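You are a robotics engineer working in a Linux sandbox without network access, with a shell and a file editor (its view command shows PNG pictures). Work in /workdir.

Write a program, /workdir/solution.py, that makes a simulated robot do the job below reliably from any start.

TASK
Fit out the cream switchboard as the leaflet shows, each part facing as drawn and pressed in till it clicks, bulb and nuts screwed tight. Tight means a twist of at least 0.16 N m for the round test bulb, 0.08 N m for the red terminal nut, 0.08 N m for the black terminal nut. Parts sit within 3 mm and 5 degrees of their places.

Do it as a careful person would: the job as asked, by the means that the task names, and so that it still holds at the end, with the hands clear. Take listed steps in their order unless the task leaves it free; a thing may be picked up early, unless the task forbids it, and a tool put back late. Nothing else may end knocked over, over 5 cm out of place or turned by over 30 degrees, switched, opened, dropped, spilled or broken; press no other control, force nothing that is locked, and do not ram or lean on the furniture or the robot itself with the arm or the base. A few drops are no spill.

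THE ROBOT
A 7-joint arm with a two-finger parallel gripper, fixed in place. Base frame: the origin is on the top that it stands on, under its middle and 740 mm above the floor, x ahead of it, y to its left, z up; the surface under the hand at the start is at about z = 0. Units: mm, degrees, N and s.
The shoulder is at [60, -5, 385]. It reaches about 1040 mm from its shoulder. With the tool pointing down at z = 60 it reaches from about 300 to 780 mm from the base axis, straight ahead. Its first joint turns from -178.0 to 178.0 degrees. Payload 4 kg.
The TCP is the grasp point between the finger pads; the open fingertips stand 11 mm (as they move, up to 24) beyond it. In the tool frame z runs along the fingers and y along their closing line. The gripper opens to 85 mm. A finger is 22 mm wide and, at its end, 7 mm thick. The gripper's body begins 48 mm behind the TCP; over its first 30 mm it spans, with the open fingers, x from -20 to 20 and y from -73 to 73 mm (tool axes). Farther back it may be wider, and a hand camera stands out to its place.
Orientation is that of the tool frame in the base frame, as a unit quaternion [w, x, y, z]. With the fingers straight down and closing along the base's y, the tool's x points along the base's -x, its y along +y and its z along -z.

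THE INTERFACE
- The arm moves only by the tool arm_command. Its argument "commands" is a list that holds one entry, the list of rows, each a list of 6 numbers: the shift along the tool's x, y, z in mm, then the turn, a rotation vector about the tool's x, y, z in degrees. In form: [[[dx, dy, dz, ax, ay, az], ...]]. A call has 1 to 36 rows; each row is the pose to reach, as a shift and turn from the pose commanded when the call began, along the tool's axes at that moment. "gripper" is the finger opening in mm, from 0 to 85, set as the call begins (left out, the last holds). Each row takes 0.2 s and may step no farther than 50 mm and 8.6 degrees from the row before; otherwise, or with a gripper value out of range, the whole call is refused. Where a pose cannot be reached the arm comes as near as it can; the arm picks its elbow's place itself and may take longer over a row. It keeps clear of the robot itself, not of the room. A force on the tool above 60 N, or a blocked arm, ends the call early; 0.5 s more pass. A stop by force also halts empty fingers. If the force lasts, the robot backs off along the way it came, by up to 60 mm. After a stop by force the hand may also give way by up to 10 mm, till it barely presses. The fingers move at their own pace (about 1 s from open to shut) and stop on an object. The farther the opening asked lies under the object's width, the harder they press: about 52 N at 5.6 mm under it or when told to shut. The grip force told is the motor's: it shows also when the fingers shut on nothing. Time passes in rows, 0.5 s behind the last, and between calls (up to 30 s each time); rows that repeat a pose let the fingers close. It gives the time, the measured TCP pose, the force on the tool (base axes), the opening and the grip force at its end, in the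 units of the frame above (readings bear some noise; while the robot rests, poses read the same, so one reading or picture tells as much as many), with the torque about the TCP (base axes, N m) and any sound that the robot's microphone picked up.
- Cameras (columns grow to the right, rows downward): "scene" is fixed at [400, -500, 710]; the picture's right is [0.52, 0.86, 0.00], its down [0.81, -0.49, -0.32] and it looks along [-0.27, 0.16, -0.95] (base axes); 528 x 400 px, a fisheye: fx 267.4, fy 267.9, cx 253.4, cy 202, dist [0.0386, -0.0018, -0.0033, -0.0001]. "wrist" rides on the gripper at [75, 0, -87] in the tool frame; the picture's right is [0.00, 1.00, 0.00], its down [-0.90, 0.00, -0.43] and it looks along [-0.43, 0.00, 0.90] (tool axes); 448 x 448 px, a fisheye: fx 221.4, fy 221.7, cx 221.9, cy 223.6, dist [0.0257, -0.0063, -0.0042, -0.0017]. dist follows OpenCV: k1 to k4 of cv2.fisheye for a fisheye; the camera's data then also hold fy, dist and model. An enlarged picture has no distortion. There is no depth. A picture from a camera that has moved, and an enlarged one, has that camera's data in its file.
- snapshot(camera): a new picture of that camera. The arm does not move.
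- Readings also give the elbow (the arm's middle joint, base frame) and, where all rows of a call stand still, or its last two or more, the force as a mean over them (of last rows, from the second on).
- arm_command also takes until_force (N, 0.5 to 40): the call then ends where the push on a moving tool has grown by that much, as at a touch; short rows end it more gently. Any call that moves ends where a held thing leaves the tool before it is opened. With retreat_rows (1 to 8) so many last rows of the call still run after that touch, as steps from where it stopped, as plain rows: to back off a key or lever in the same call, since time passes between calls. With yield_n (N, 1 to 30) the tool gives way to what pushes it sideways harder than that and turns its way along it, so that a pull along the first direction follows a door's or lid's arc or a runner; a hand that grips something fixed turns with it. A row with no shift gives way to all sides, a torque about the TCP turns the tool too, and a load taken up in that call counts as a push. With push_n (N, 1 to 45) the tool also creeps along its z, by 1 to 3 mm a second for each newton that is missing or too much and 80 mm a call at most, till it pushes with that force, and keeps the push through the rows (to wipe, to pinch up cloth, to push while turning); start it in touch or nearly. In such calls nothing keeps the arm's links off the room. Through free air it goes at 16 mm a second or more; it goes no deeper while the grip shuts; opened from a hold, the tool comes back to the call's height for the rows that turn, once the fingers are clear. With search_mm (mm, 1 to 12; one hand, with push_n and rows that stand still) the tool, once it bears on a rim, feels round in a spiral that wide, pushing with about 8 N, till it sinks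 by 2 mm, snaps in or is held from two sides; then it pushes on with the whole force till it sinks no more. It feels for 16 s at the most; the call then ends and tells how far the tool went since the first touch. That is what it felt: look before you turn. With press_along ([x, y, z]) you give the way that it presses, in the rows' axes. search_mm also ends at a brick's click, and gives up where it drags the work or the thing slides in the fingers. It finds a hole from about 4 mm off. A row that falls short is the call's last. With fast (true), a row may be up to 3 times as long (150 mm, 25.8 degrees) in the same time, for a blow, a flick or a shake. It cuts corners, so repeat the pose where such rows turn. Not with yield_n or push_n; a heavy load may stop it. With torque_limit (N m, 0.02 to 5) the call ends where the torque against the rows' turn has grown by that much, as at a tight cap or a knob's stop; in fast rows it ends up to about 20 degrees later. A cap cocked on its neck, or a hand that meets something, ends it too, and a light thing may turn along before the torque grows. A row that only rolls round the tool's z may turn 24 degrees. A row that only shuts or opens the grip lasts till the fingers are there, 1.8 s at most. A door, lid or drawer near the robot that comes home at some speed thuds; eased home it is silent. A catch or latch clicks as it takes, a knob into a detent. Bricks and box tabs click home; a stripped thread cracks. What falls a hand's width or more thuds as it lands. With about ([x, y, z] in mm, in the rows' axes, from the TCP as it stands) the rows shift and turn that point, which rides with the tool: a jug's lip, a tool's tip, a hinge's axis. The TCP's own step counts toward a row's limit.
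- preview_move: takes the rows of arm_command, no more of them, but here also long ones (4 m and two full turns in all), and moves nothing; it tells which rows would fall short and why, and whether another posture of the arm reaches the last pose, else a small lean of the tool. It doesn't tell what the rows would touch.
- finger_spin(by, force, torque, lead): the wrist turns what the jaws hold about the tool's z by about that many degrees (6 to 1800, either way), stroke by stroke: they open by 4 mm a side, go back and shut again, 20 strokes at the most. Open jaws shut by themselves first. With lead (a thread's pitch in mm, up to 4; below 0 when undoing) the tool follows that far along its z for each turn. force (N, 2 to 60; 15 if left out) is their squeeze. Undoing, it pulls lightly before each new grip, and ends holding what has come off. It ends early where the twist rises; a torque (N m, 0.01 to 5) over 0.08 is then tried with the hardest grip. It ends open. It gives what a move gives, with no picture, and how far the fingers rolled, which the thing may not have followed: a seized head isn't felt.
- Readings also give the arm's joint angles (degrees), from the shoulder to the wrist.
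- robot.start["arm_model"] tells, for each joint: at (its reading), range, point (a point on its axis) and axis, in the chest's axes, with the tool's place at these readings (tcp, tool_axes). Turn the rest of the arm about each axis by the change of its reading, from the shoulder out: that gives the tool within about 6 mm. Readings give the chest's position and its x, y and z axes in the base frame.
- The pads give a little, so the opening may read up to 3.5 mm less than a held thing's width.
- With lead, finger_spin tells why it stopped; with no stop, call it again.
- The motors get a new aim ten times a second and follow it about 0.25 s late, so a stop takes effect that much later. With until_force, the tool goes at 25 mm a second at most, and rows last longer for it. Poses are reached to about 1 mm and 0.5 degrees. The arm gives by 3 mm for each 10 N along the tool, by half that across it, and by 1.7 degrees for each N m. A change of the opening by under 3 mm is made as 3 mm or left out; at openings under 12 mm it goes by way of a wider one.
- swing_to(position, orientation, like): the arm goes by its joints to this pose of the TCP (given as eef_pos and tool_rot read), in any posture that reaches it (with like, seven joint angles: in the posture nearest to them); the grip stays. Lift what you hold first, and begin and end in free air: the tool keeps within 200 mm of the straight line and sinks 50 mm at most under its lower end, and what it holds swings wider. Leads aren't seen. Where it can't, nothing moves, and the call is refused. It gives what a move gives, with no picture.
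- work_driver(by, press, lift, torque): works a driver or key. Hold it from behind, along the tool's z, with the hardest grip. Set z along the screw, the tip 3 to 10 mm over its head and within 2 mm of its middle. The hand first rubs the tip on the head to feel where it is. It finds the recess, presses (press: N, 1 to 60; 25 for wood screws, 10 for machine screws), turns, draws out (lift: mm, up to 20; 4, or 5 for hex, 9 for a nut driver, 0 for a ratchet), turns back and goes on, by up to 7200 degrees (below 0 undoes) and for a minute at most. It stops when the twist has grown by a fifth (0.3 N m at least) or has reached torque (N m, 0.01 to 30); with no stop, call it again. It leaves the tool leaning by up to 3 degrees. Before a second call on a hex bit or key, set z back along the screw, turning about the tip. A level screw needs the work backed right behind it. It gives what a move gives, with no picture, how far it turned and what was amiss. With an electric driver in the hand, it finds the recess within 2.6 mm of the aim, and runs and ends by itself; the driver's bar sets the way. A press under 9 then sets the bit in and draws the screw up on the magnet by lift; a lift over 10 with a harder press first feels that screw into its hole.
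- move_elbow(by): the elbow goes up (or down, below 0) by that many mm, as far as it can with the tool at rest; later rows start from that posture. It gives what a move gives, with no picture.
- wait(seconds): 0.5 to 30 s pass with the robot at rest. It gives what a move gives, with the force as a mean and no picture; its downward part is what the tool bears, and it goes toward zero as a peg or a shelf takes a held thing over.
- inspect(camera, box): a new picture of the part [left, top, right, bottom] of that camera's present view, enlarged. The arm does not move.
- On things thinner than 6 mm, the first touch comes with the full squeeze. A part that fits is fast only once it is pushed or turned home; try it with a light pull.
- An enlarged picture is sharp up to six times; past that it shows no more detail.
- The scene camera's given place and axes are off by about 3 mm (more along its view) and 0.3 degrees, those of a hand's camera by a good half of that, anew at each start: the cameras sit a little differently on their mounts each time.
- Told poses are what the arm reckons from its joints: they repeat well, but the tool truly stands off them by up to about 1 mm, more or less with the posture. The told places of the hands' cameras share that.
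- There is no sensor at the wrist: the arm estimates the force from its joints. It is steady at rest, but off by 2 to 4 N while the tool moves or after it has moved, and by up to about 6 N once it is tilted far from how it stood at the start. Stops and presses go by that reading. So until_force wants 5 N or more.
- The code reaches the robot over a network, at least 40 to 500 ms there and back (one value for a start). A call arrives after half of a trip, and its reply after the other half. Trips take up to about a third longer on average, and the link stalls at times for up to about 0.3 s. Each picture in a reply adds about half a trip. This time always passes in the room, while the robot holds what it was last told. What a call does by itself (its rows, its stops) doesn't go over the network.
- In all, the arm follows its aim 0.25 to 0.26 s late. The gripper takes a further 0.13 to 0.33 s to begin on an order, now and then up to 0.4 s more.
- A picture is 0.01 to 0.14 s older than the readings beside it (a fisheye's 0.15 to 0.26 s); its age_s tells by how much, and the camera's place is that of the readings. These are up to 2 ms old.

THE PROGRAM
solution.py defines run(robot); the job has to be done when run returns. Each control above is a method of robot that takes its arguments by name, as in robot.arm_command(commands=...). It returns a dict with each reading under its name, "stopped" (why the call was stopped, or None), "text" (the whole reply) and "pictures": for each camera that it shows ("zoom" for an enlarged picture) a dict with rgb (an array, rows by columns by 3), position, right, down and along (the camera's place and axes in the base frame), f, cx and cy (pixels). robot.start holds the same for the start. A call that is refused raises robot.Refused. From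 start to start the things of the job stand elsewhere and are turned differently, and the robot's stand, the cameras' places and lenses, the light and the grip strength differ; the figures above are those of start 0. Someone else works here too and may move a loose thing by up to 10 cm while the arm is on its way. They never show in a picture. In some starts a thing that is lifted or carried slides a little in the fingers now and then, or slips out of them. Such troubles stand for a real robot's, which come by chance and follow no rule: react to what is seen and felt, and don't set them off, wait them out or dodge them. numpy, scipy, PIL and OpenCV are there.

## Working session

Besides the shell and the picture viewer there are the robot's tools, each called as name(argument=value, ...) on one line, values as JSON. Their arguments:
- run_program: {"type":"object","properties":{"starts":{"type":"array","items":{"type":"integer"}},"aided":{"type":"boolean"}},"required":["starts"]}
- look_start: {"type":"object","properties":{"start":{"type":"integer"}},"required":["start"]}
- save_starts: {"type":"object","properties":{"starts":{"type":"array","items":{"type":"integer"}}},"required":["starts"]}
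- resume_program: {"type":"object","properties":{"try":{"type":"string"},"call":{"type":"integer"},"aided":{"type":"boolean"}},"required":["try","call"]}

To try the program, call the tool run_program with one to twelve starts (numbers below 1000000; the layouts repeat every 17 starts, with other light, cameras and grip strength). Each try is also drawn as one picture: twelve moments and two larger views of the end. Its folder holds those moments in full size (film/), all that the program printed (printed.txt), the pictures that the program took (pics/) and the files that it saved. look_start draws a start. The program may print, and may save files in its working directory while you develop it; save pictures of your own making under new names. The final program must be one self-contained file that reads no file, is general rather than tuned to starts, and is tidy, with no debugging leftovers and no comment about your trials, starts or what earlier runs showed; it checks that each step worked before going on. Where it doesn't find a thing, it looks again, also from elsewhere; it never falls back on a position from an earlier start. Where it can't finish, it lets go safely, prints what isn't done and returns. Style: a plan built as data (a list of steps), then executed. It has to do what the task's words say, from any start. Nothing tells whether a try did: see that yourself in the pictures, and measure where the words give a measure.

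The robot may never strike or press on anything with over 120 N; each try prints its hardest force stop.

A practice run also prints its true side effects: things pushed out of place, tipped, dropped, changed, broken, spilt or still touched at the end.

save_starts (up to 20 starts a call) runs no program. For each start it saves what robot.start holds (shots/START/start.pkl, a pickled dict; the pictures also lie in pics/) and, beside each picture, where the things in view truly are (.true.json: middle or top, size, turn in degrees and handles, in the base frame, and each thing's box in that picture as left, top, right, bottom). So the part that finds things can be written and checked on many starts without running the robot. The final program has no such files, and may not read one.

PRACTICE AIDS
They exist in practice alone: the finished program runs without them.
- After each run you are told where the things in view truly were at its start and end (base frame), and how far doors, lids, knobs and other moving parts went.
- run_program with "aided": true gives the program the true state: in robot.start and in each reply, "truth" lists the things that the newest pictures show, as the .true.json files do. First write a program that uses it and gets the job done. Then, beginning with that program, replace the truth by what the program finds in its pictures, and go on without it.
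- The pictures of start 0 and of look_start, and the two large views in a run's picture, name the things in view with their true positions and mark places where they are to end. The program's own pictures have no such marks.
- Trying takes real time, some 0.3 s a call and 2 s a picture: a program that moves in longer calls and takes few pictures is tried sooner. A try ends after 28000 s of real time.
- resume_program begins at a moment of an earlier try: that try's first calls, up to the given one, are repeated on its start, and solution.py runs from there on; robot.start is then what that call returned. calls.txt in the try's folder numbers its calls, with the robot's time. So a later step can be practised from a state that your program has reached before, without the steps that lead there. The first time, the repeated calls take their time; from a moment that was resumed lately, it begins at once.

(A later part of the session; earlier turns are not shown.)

```bash
cd /workdir && ls -la . dev src runs && cat src/a_geom.py
```

```text
.:
total 52
drwxr-xr-x  9 agent agent 4096 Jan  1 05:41 .
drwxr-xr-x 22 root  root  4096 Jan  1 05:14 ..
drwxr-xr-x  2 agent agent 4096 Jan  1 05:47 dev
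drwxr-xr-x  2 agent agent 4096 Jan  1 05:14 pics
drwxr-xr-x 22 agent agent 4096 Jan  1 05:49 runs
drwxr-xr-x 19 agent agent 4096 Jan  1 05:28 shots
-rw-r--r--  1 agent agent 8680 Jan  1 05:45 solution.py
drwxr-xr-x  2 agent agent 4096 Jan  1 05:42 src
drwxr-xr-x  3 agent agent 4096 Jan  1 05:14 start0
drwxr-xr-x  2 agent agent 4096 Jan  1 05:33 tmp

dev:
total 92
drwxr-xr-x 2 agent agent 4096 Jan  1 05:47 .
drwxr-xr-x 9 agent agent 4096 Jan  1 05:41 ..
-rw-r--r-- 1 agent agent  992 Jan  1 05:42 board0.pkl
-rw-r--r-- 1 agent agent 4176 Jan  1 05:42 bundle.py
-rw-r--r-- 1 agent agent 1207 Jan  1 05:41 common.py
-rw-r--r-- 1 agent agent  782 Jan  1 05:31 e1.py
-rw-r--r-- 1 agent agent 1194 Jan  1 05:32 e2.py
-rw-r--r-- 1 agent agent 1259 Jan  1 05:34 e3.py
-rw-r--r-- 1 agent agent  487 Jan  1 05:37 e4.py
-rw-r--r-- 1 agent agent 1778 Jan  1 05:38 e5.py
-rw-r--r-- 1 agent agent 2149 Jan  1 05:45 e6.py
-rw-r--r-- 1 agent agent 1293 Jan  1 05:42 fitboard.py
-rw-r--r-- 1 agent agent 6589 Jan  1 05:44 fitparts.py
-rw-r--r-- 1 agent agent 1356 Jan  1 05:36 k.py
-rw-r--r-- 1 agent agent 6531 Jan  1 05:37 lib0.py
-rw-r--r-- 1 agent agent 1027 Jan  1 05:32 mont.py
-rw-r--r-- 1 agent agent  716 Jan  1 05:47 mosaic.py
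-rw-r--r-- 1 agent agent 1138 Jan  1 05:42 orth.py
-rw-r--r-- 1 agent agent 1147 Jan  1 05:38 ov.py
-rw-r--r-- 1 agent agent 2168 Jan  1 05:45 tri.py

runs:
total 88
drwxr-xr-x 22 agent agent 4096 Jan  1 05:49 .
drwxr-xr-x  9 agent agent 4096 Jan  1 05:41 ..
drwxr-xr-x  3 agent agent 4096 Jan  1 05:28 002_start0
drwxr-xr-x  4 agent agent 4096 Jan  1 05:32 003_start0
drwxr-xr-x  4 agent agent 4096 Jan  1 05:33 004_start0
drwxr-xr-x  4 agent agent 4096 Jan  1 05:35 005_start0
drwxr-xr-x  4 agent agent 4096 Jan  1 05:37 006_start0
drwxr-xr-x  4 agent agent 4096 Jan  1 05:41 007_start0
drwxr-xr-x  4 agent agent 4096 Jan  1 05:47 008_start0
drwxr-xr-x  4 agent agent 4096 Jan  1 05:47 008_start9
drwxr-xr-x  4 agent agent 4096 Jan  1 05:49 009_start1
drwxr-xr-x  4 agent agent 4096 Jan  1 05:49 009_start10
drwxr-xr-x  4 agent agent 4096 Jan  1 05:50 009_start11
drwxr-xr-x  4 agent agent 4096 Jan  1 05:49 009_start12
drwxr-xr-x  4 agent agent 4096 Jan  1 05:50 009_start13
drwxr-xr-x  4 agent agent 4096 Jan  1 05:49 009_start2
drwxr-xr-x  4 agent agent 4096 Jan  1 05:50 009_start3
drwxr-xr-x  4 agent agent 4096 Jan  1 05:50 009_start4
drwxr-xr-x  4 agent agent 4096 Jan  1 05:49 009_start5
drwxr-xr-x  4 agent agent 4096 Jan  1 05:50 009_start6
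drwxr-xr-x  4 agent agent 4096 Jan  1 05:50 009_start7
drwxr-xr-x  4 agent agent 4096 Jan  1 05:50 009_start8

src:
total 16
drwxr-xr-x 2 agent agent 4096 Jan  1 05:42 .
drwxr-xr-x 9 agent agent 4096 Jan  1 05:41 ..
-rw-r--r-- 1 agent agent 6130 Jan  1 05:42 a_geom.py
"""Fit out the cream switchboard as its leaflet shows.

The parts are known as sets of convex solids.  They are found and measured by fitting these models to enlarged
pictures of the hand camera; grasps and arm paths are planned against what was seen.  Units: mm, degrees, N, s.
Board frame and part frames: x to the right and y to the far side as on the leaflet, z up, origin in the seating face.
"""
import itertools
from dataclasses import dataclass, field

import cv2
import numpy as np
from scipy.spatial import ConvexHull
from scipy.spatial.transform import Rotation

# ---------------------------------------------------------------------------------------------------------------------
# Poses, solids and cameras
# ---------------------------------------------------------------------------------------------------------------------

X, Y, Z = np.eye(3)


def unit(v):
    return v / np.maximum(np.linalg.norm(v, axis=-1, keepdims=True), 1e-12)


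def shift(x=0.0, y=0.0, z=0.0):
    pose = np.eye(4)
    pose[:3, 3] = x, y, z
    return pose


def turn(axis, degrees=1.0):
    pose = np.eye(4)
    pose[:3, :3] = Rotation.from_rotvec(np.asarray(axis, float) * degrees, degrees=True).as_matrix()
    return pose


def frame(x, y, z, origin):
    pose = np.eye(4)
    pose[:3] = np.column_stack([x, y, z, origin])
    return pose


def inverse(pose):
    back = np.swapaxes(pose, -1, -2).copy()
    back[..., 3, :3] = 0
    back[..., :3, 3] = -np.einsum("...ji,...j->...i", pose[..., :3, :3], pose[..., :3, 3])
    return back


def apply(pose, points):
    """The points under one pose or under a stack of poses."""
    points = np.asarray(points, float)
    origin = pose[..., :3, 3]
    return points @ np.swapaxes(pose[..., :3, :3], -1, -2) + (origin[..., None, :] if points.ndim > 1 else origin)


def rotvec(pose):
    return Rotation.from_matrix(pose[:3, :3]).as_rotvec(degrees=True)


def heading(pose):
    return np.degrees(np.arctan2(pose[1, 0], pose[0, 0]))


def angle(a, b):
    return np.degrees(np.arccos(np.clip(unit(a) @ unit(b), -1, 1)))


def moved(pose, twist, pivot):
    """The pose shifted by twist[:3] and turned by twist[3:] about the pivot."""
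    return shift(*(pivot + twist[:3])) @ turn(twist[3:]) @ shift(*-pivot) @ pose


class Solid:
    """The convex hull of some points, grown by a bevel radius."""

    def __init__(self, paint, points, bevel=0.0):
        self.paint, self.points, self.bevel = paint, np.asarray(points, float), bevel
        planes = ConvexHull(self.points).equations
        self.planes = planes[np.unique(planes.round(4), axis=0, return_index=True)[1]] - [0, 0, 0, bevel]
        self.low, self.high = self.points.min(0) - bevel, self.points.max(0) + bevel

    def placed(self, pose):
        return Solid(self.paint, apply(pose, self.points), self.bevel)

    def entry(self, eye, rays):
        """For each ray from the eye: the multiple of it at which it enters (inf if never)."""
        entry = np.full(len(rays), np.inf)
        middle = (self.low + self.high) / 2 - eye
        near = middle @ middle - (unit(rays) @ middle) ** 2 < np.sum((self.high - self.low) ** 2) / 4
        slope = rays[near] @ self.planes[:, :3].T
        reach = -(self.planes[:, :3] @ eye + self.planes[:, 3]) / np.where(np.abs(slope) < 1e-12, 1e-12, slope)
        enter = np.where(slope < 0, reach, 0).max(1)
        leave = np.where(slope >= 0, reach, np.inf).min(1)
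        entry[near] = np.where(enter < leave, enter, np.inf)
        return entry


def block(paint, width, length, z0, z1, bevel=0.0, at=(0, 0)):
    half = np.array([width, length, z1 - z0]) / 2 - bevel
    corners = np.array(list(itertools.product((-1, 1), repeat=3))) * half
    return Solid(paint, corners + [*at, (z0 + z1) / 2], bevel)


def lathe(paint, profile, at=(0, 0), sides=24):
    """A round solid from (diameter, height) pairs."""
    around = np.linspace(0, 2 * np.pi, sides, endpoint=False)
    grow = 1 / (1 + np.cos(np.pi / sides))
    return Solid(paint, [[at[0] + grow * d * np.cos(a), at[1] + grow * d * np.sin(a), z] for d, z in profile for a in around])


def rod(paint, diameter, z0, z1, at=(0, 0)):
    return lathe(paint, [(diameter, z0), (diameter, z1)], at)


def cast(solids, eye, rays):
    """For each ray: where it first meets a solid (as a multiple of the ray), and which one (-1 for none)."""
    entries = np.array([solid.entry(eye, rays) for solid in solids] + [np.full(len(rays), np.inf)])
    first = entries.min(0)
    return first, np.where(np.isfinite(first), entries.argmin(0), -1)


class View:
    """An enlarged picture: a pinhole camera whose pose has the axes right, down and along."""

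    def __init__(self, picture, pose):
        self.pose, self.f, self.centre = pose, picture["f"], np.array([picture["cx"], picture["cy"]])
        self.rgb = np.asarray(picture["rgb"], np.float32)
        self.smooth = cv2.GaussianBlur(self.rgb, (0, 0), 0.8)
        self.size = np.array(self.rgb.shape[1::-1])

    @property
    def eye(self):
        return self.pose[:3, 3]

    def project(self, points):
        local = (points - self.eye) @ self.pose[:3, :3]
        return self.centre + self.f * local[..., :2] / np.maximum(local[..., 2:], 1e-3)

    def rays(self, pixels):
        flat = (pixels - self.centre) / self.f
        return np.concatenate([flat, np.ones_like(flat[..., :1])], -1) @ self.pose[:3, :3].T

    def shows(self, pixels, margin=2):
        return np.all((pixels >= margin) & (pixels <= self.size - 1 - margin), -1)

    def scale(self, point):
        """Pixels per mm at the point."""
        return self.f / max((point - self.eye) @ self.pose[:3, 2], 1.0)


def sample(image, pixels):
    """Bilinear values of the image at an array of (column, row) pairs."""
    flat = pixels.reshape(-1, 2).astype(np.float32)
    padded = np.zeros((-(-max(len(flat), 1) // 1024) * 1024, 2), np.float32)
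    padded[:len(flat)] = flat
    values = cv2.remap(image, padded.reshape(-1, 1024, 2), None, cv2.INTER_LINEAR, borderMode=cv2.BORDER_REPLICATE)
    return values.reshape((-1,) + image.shape[2:])[:len(flat)].reshape(pixels.shape[:-1] + image.shape[2:])
```

```bash
cd /workdir && cat dev/lib0.py dev/e6.py dev/common.py
```

```text
import numpy as np, pickle, time, os, sys
from scipy.spatial.transform import Rotation as Rot
def qR(q): return Rot.from_quat([q[1],q[2],q[3],q[0]]).as_matrix()
def Rq(R):
    q=Rot.from_matrix(R).as_quat(); return [float(q[3]),float(q[0]),float(q[1]),float(q[2])]
def Rz(a): return Rot.from_euler('z',a,degrees=True).as_matrix()
def Ry(a): return Rot.from_euler('y',a,degrees=True).as_matrix()
def Rx(a): return Rot.from_euler('x',a,degrees=True).as_matrix()
DOWN=np.diag([-1.,1,-1])
class A:
    def __init__(s,robot):
        s.r=robot; s.last=robot.start; s.n=0
    @property
    def p(s): return np.array(s.last['eef_pos'],float)
    @property
    def R(s): return qR(s.last['tool_rot'])
    def rows(s,p,R,step=45,ast=8):
        d=s.R.T@(np.array(p,float)-s.p); w=Rot.from_matrix(s.R.T@R).as_rotvec(degrees=True)
        n=int(max(1,np.ceil(np.linalg.norm(d)/step),np.ceil(np.linalg.norm(w)/ast)))
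        return [[float(x) for x in np.r_[d*k/n,w*k/n]] for k in range(1,n+1)]
    def go(s,p,R,step=45,ast=8,**k):
        rows=s.rows(p,R,step,ast)
        t=time.time()
        s.last=s.r.arm_command(commands=[rows[:36]],**k)
        print('go',np.round(p,1),'->',s.last['eef_pos'],s.last['stopped'],s.last['joint angles'],'real %.1f'%(time.time()-t),'t',s.last['t'])
        if len(rows)>36 and not s.last['stopped']: return s.go(p,R,step,ast,**k)
        return s.last
    def save(s,name,pic,extra=None):
        pickle.dump(dict(pic=dict(pic),p=s.p,R=s.R,extra=extra),open(name+'.pkl','wb'))
    def zoom(s,name,box,cam='wrist'):
        t=time.time()
        r=s.r.inspect(camera=cam,box=[int(b) for b in box])
        z=r['pictures']['zoom']
        print('zoom',name,z['rgb'].shape,z['f'],z['cx'],z['cy'],'real %.1f'%(time.time()-t))
        s.save(name,z,r.get('truth'))
        return r
def fish(cam,P):
    P=np.atleast_2d(P)-cam['position']
    x,y,z=P@cam['right'],P@cam['down'],P@cam['along']
    if 'dist' not in cam: return np.c_[cam['cx']+cam['f']*x/z,cam['cy']+cam['f']*y/z]
    r=np.hypot(x,y); th=np.arctan2(r,z); k=cam['dist']
    td=th*(1+k[0]*th**2+k[1]*th**4+k[2]*th**6+k[3]*th**8)
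    return np.c_[cam['cx']+cam['f']*td*x/np.maximum(r,1e-9),cam['cy']+cam['fy']*td*y/np.maximum(r,1e-9)]
def _init(s):
    w=s.r.start['pictures']['wrist']; R=qR(s.r.start['tool_rot']); p=np.array(s.r.start['eef_pos'])
    s.mount={k:R.T@(w[k]-(p if k=='position' else 0)) for k in ('position','right','down','along')}
    s.lens={k:w[k] for k in ('f','fy','cx','cy','dist')}
def _cam(s):
    c={k:s.R@v+(s.p if k=='position' else 0) for k,v in s.mount.items()}; c.update(s.lens); return c
def _zat(s,name,P,rad):
    c=s.cam(); P=np.array(P,float); uv=fish(c,P)[0]; h=max(rad*c['f']/np.linalg.norm(P-c['position']),12)
    return s.zoom(name,np.clip([uv[0]-h,uv[1]-h,uv[0]+h,uv[1]+h],0,447))
A.init=_init; A.cam=_cam; A.zat=_zat
def lookpose(P,yaw,dist,pitch=0):
    """tool pose whose camera stands dist from P, P seen 25 deg above the axis (straight along tool z)"""
    R=Rz(yaw)@DOWN@Ry(pitch)
    return np.array(P,float)-R@(np.array([75,0,-87.])+np.array([0,0,dist])),R
def _arc(s,p,R,**k):
    c=np.array([60,0,0.]); a=s.p-c; b=np.array(p,float)-c
    a0,a1=np.degrees(np.arctan2(a[1],a[0])),np.degrees(np.arctan2(b[1],b[0]))
    r0,r1=np.hypot(*a[:2]),np.hypot(*b[:2])
    w=Rot.from_matrix(s.R.T@R).as_rotvec()
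    n=int(max(1,np.ceil(np.hypot(np.radians(a1-a0)*max(r0,r1),np.hypot(r1-r0,a[2]-b[2]))/45),np.ceil(np.degrees(np.linalg.norm(w))/8)))
    rows=[]
    for i in range(1,n+1):
        t=i/n; an=np.radians(a0+(a1-a0)*t); r=r0+(r1-r0)*t
        q=c+[r*np.cos(an),r*np.sin(an),a[2]+(b[2]-a[2])*t]
        rows.append([float(x) for x in np.r_[s.R.T@(q-s.p),np.degrees(w)*t]])
    if len(rows)>33:
        s.last=s.r.arm_command(commands=[rows[:30]],**k); return _arc(s,p,R,**k)
    s.last=s.r.arm_command(commands=[rows+rows[-1:]*2],**k)
    print('arc',np.round(p,1),'->',s.last['eef_pos'],s.last['tool_rot'],s.last['stopped'],s.last['joint angles'],s.last['elbow'])
    return s.last
A.arc=_arc
SH=np.array([60.,0,385]); LA,LB,LC=420.8,314.4,309.5
LO=np.array([-175,-126,-175,2,-175,-117,-175.]); HI=np.array([175,126,175,145,175,117,175.])
def _rz(a):
    c,s=np.cos(a),np.sin(a); o,z=np.ones_like(c),np.zeros_like(c)
    return np.stack([c,-s,z,s,c,z,z,z,o],-1).reshape(c.shape+(3,3))
def _ry(a):
    c,s=np.cos(a),np.sin(a); o,z=np.ones_like(c),np.zeros_like(c)
    return np.stack([c,z,s,z,o,z,-s,z,c],-1).reshape(c.shape+(3,3))
def ik(p,R,psi):
    psi=np.radians(np.asarray(psi,float))
    w=np.asarray(p)-LC*R[:,2]-SH; d=np.linalg.norm(w); u=w/d
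    c4=(d*d-LA*LA-LB*LB)/(2*LA*LB)
    if abs(c4)>1: return np.zeros((0,7))
    along=(d*d+LA*LA-LB*LB)/(2*d); h=np.sqrt(LA*LA-along*along)
    side=np.cross([0,0,1],u); side/=np.linalg.norm(side); up=np.cross(u,side)
    e=along*u+h*(np.cos(psi)[:,None]*up+np.sin(psi)[:,None]*side)
    q1=np.arctan2(e[:,1],e[:,0]); q2=np.arccos(e[:,2]/LA)
    A2=_rz(q1)@_ry(q2); f=np.einsum('nji,nj->ni',A2,w-e)
    q3=-np.arctan2(f[:,1],f[:,0]); q4=np.full_like(q1,np.arccos(c4))
    M=np.swapaxes(A2@_rz(-q3)@_ry(q4),1,2)@R@np.diag([-1.,-1,1])
    q6=np.arccos(np.clip(M[:,2,2],-1,1)); q5=-np.arctan2(M[:,1,2],M[:,0,2]); q7=-np.arctan2(M[:,2,1],-M[:,2,0])
    Q=np.degrees(np.c_[q1,q2,q3,q4,q5,q6,q7]); F=Q.copy(); F[:,5]*=-1; F[:,[4,6]]=(F[:,[4,6]]+360)%360-180
    return np.r_[Q,F]
def _swing(s,p,R,psi=np.arange(-50,51,10)):
    Q=ik(p,R,psi)
    if not len(Q): print('no ik',p); return None
    mg=np.minimum(Q-LO,HI-Q).min(1); cost=np.abs(Q-np.array(s.last['joint angles'])).max(1)*0.05-np.minimum(mg,25)-np.minimum(np.abs(Q[:,5]),25)+np.abs(np.r_[psi,psi])*0.1+(Q[:,5]<0)*20+(mg<1)*1000
    q=Q[np.argmin(cost)]; t0=s.last['t']; q0=s.last['joint angles']; t=time.time()
    try: s.last=s.r.swing_to(position=[float(x) for x in p],orientation=Rq(R),like=[float(x) for x in q])
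    except s.r.Refused as e: print('refused',p,np.round(q),e); return None
    print('swing',np.round(p),np.round(q),'->',np.round(s.p-p,1),np.round(np.array(s.last['joint angles'])-q,1),'dq %.0f dt %.1f real %.1f'%(np.abs(q-q0).max(),s.last['t']-t0,time.time()-t),s.last['stopped'])
    return s.last
A.swing=_swing
def aim(P,az,el,dist,off=18):
    """camera at azimuth az / elevation el from P; P is seen off degrees above the optical axis"""
    R=Rz(az+180)@DOWN@Ry(-(90-el)+(25.5-off))
    c=np.array(P,float)+dist*np.array([np.cos(np.radians(el))*np.cos(np.radians(az)),np.cos(np.radians(el))*np.sin(np.radians(az)),np.sin(np.radians(el))])
    return c-R@[75,0,-87],R
import cv2
HOLES=[(x,-54,w,45.2) for x,w in zip((-122,-71,-27,13,51,89,127),(31.2,25.2)+(18.2,)*5)]+[(x,40,43.2,43.2) for x in (-72,-6,58,122)]+[(-135,y,15.2,15.2) for y in (16,66)]
def findboard(pic):
    g=np.arange(-360,361,4.); G=np.stack(np.meshgrid(g+290,g+50),-1); P=np.c_[G.reshape(-1,2),np.full(G.size//2,45.)]
    uv=fish(pic,P).astype(np.float32).reshape(G.shape); im=cv2.remap(pic['rgb'][...,0].astype(np.float32),uv[...,0],uv[...,1],cv2.INTER_LINEAR)
    t=np.arange(-200,201,4.); Tg=np.stack(np.meshgrid(t,t),-1); best=(-1,)
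    for a in range(0,360,3):
        L=Tg@Rz(a)[:2,:2]; top=(np.abs(L)<[160,95]).all(-1); ring=(np.abs(L)<[175,110]).all(-1)
        for x,y,w,l in HOLES: top&=~(np.abs(L-[x,y])<[w/2,l/2]).all(-1)
        r=cv2.matchTemplate(im,top.astype(np.float32),cv2.TM_CCOEFF_NORMED,mask=ring.astype(np.float32)); r[~np.isfinite(r)]=0
        i,j=np.unravel_index(r.argmax(),r.shape)
        if r[i,j]>best[0]: best=(r[i,j],a,G[i+50,j+50])
    return best
def station(xy,z=560):
    d=np.array(xy)-[60,0]; r=np.linalg.norm(d); az=np.degrees(np.arctan2(d[1],d[0])); c=np.r_[[60,0]+d/r*np.clip(r,300,560),z]
    R=Rz(az+180)@DOWN@Ry(10); return c-R@[75,0,-87],R
def tile(a,name,P,half,Rb):
    C=np.array([[i*half,j*half,0] for i in (-1,0,1) for j in (-1,0,1)])@Rb.T+P; uv=fish(a.cam(),C)
    a.zoom(name,np.clip(np.r_[uv.min(0),uv.max(0)],0,447))
def run(robot):
    global print
    pr=print; print=lambda *a,**k:None
    a=A(robot); a.init()
    a.go(a.p*[1,1,0]+[0,0,440],a.R)
    a.swing(*station([380,50])); a.last=robot.wait(seconds=0.5)
    r=a.zat('over',[290,50,45],280); sc,an,c=findboard(r['pictures']['zoom']); pr(round(sc,2),an,c)
    Rb=Rz(an); W=lambda x,y:np.r_[c,0]+Rb@[x,y,0]
    for i,(x,y) in enumerate([(-20,215),(-400,215),(-400,-165),(-20,-165),(360,215),(360,-165)]):
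        if a.swing(*station(W(x,y)[:2])) is None: pr('no',i); continue
        a.last=robot.wait(seconds=0.5)
        for j,(dx,dy) in enumerate([(-1,-1),(1,-1),(-1,1),(1,1)]): tile(a,'t%d_%d'%(i,j),W(x+95*dx,y+95*dy),130,Rb)
        if i==0: tile(a,'leaf',W(0,300)+[0,0,100],230,Rb)
    pickle.dump((an,c),open('board.pk','wb'))
import sys,pickle,glob,os
sys.path.insert(0,'/workdir/dev'); sys.path.insert(0,'/workdir/src')
from a_geom import *
def campose(p): 
    T=frame(p['right'],p['down'],p['along'],p['position']); U,_,Vt=np.linalg.svd(T[:3,:3]); T[:3,:3]=U@Vt; return T
def loadview(f,fix=np.eye(4)):
    d=pickle.load(open(f,'rb')); v=View(d['pic'],campose(d['pic'])@fix); v.name=os.path.basename(f)[:-4]; v.tool=np.eye(4); v.tool[:3,:3]=d['R']; v.tool[:3,3]=d['p']; v.extra=d['extra']; return v
def ortho(v,T,half,ppm):
    xs=np.arange(-half[0],half[0],1/ppm); ys=np.arange(half[1],-half[1],-1/ppm); G=np.stack(np.meshgrid(xs,ys),-1)
    P=apply(T,np.concatenate([G,0*G[...,:1]],-1).reshape(-1,3)); uv=v.project(P).reshape(G.shape)
    im=sample(v.rgb,uv); im[~v.shows(uv)]=0; return im.clip(0,255).astype(np.uint8)
def grid(ims,cols):
    H=max(i.shape[0] for i in ims); W=max(i.shape[1] for i in ims)
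    ims=[cv2.copyMakeBorder(i,0,H-i.shape[0],0,W-i.shape[1],cv2.BORDER_CONSTANT) for i in ims]
    while len(ims)%cols: ims.append(np.zeros_like(ims[0]))
    return np.vstack([np.hstack(ims[i:i+cols]) for i in range(0,len(ims),cols)])
def show(im,f='/workdir/tmp/a.png'): cv2.imwrite(f,np.ascontiguousarray(im[...,::-1]))
```

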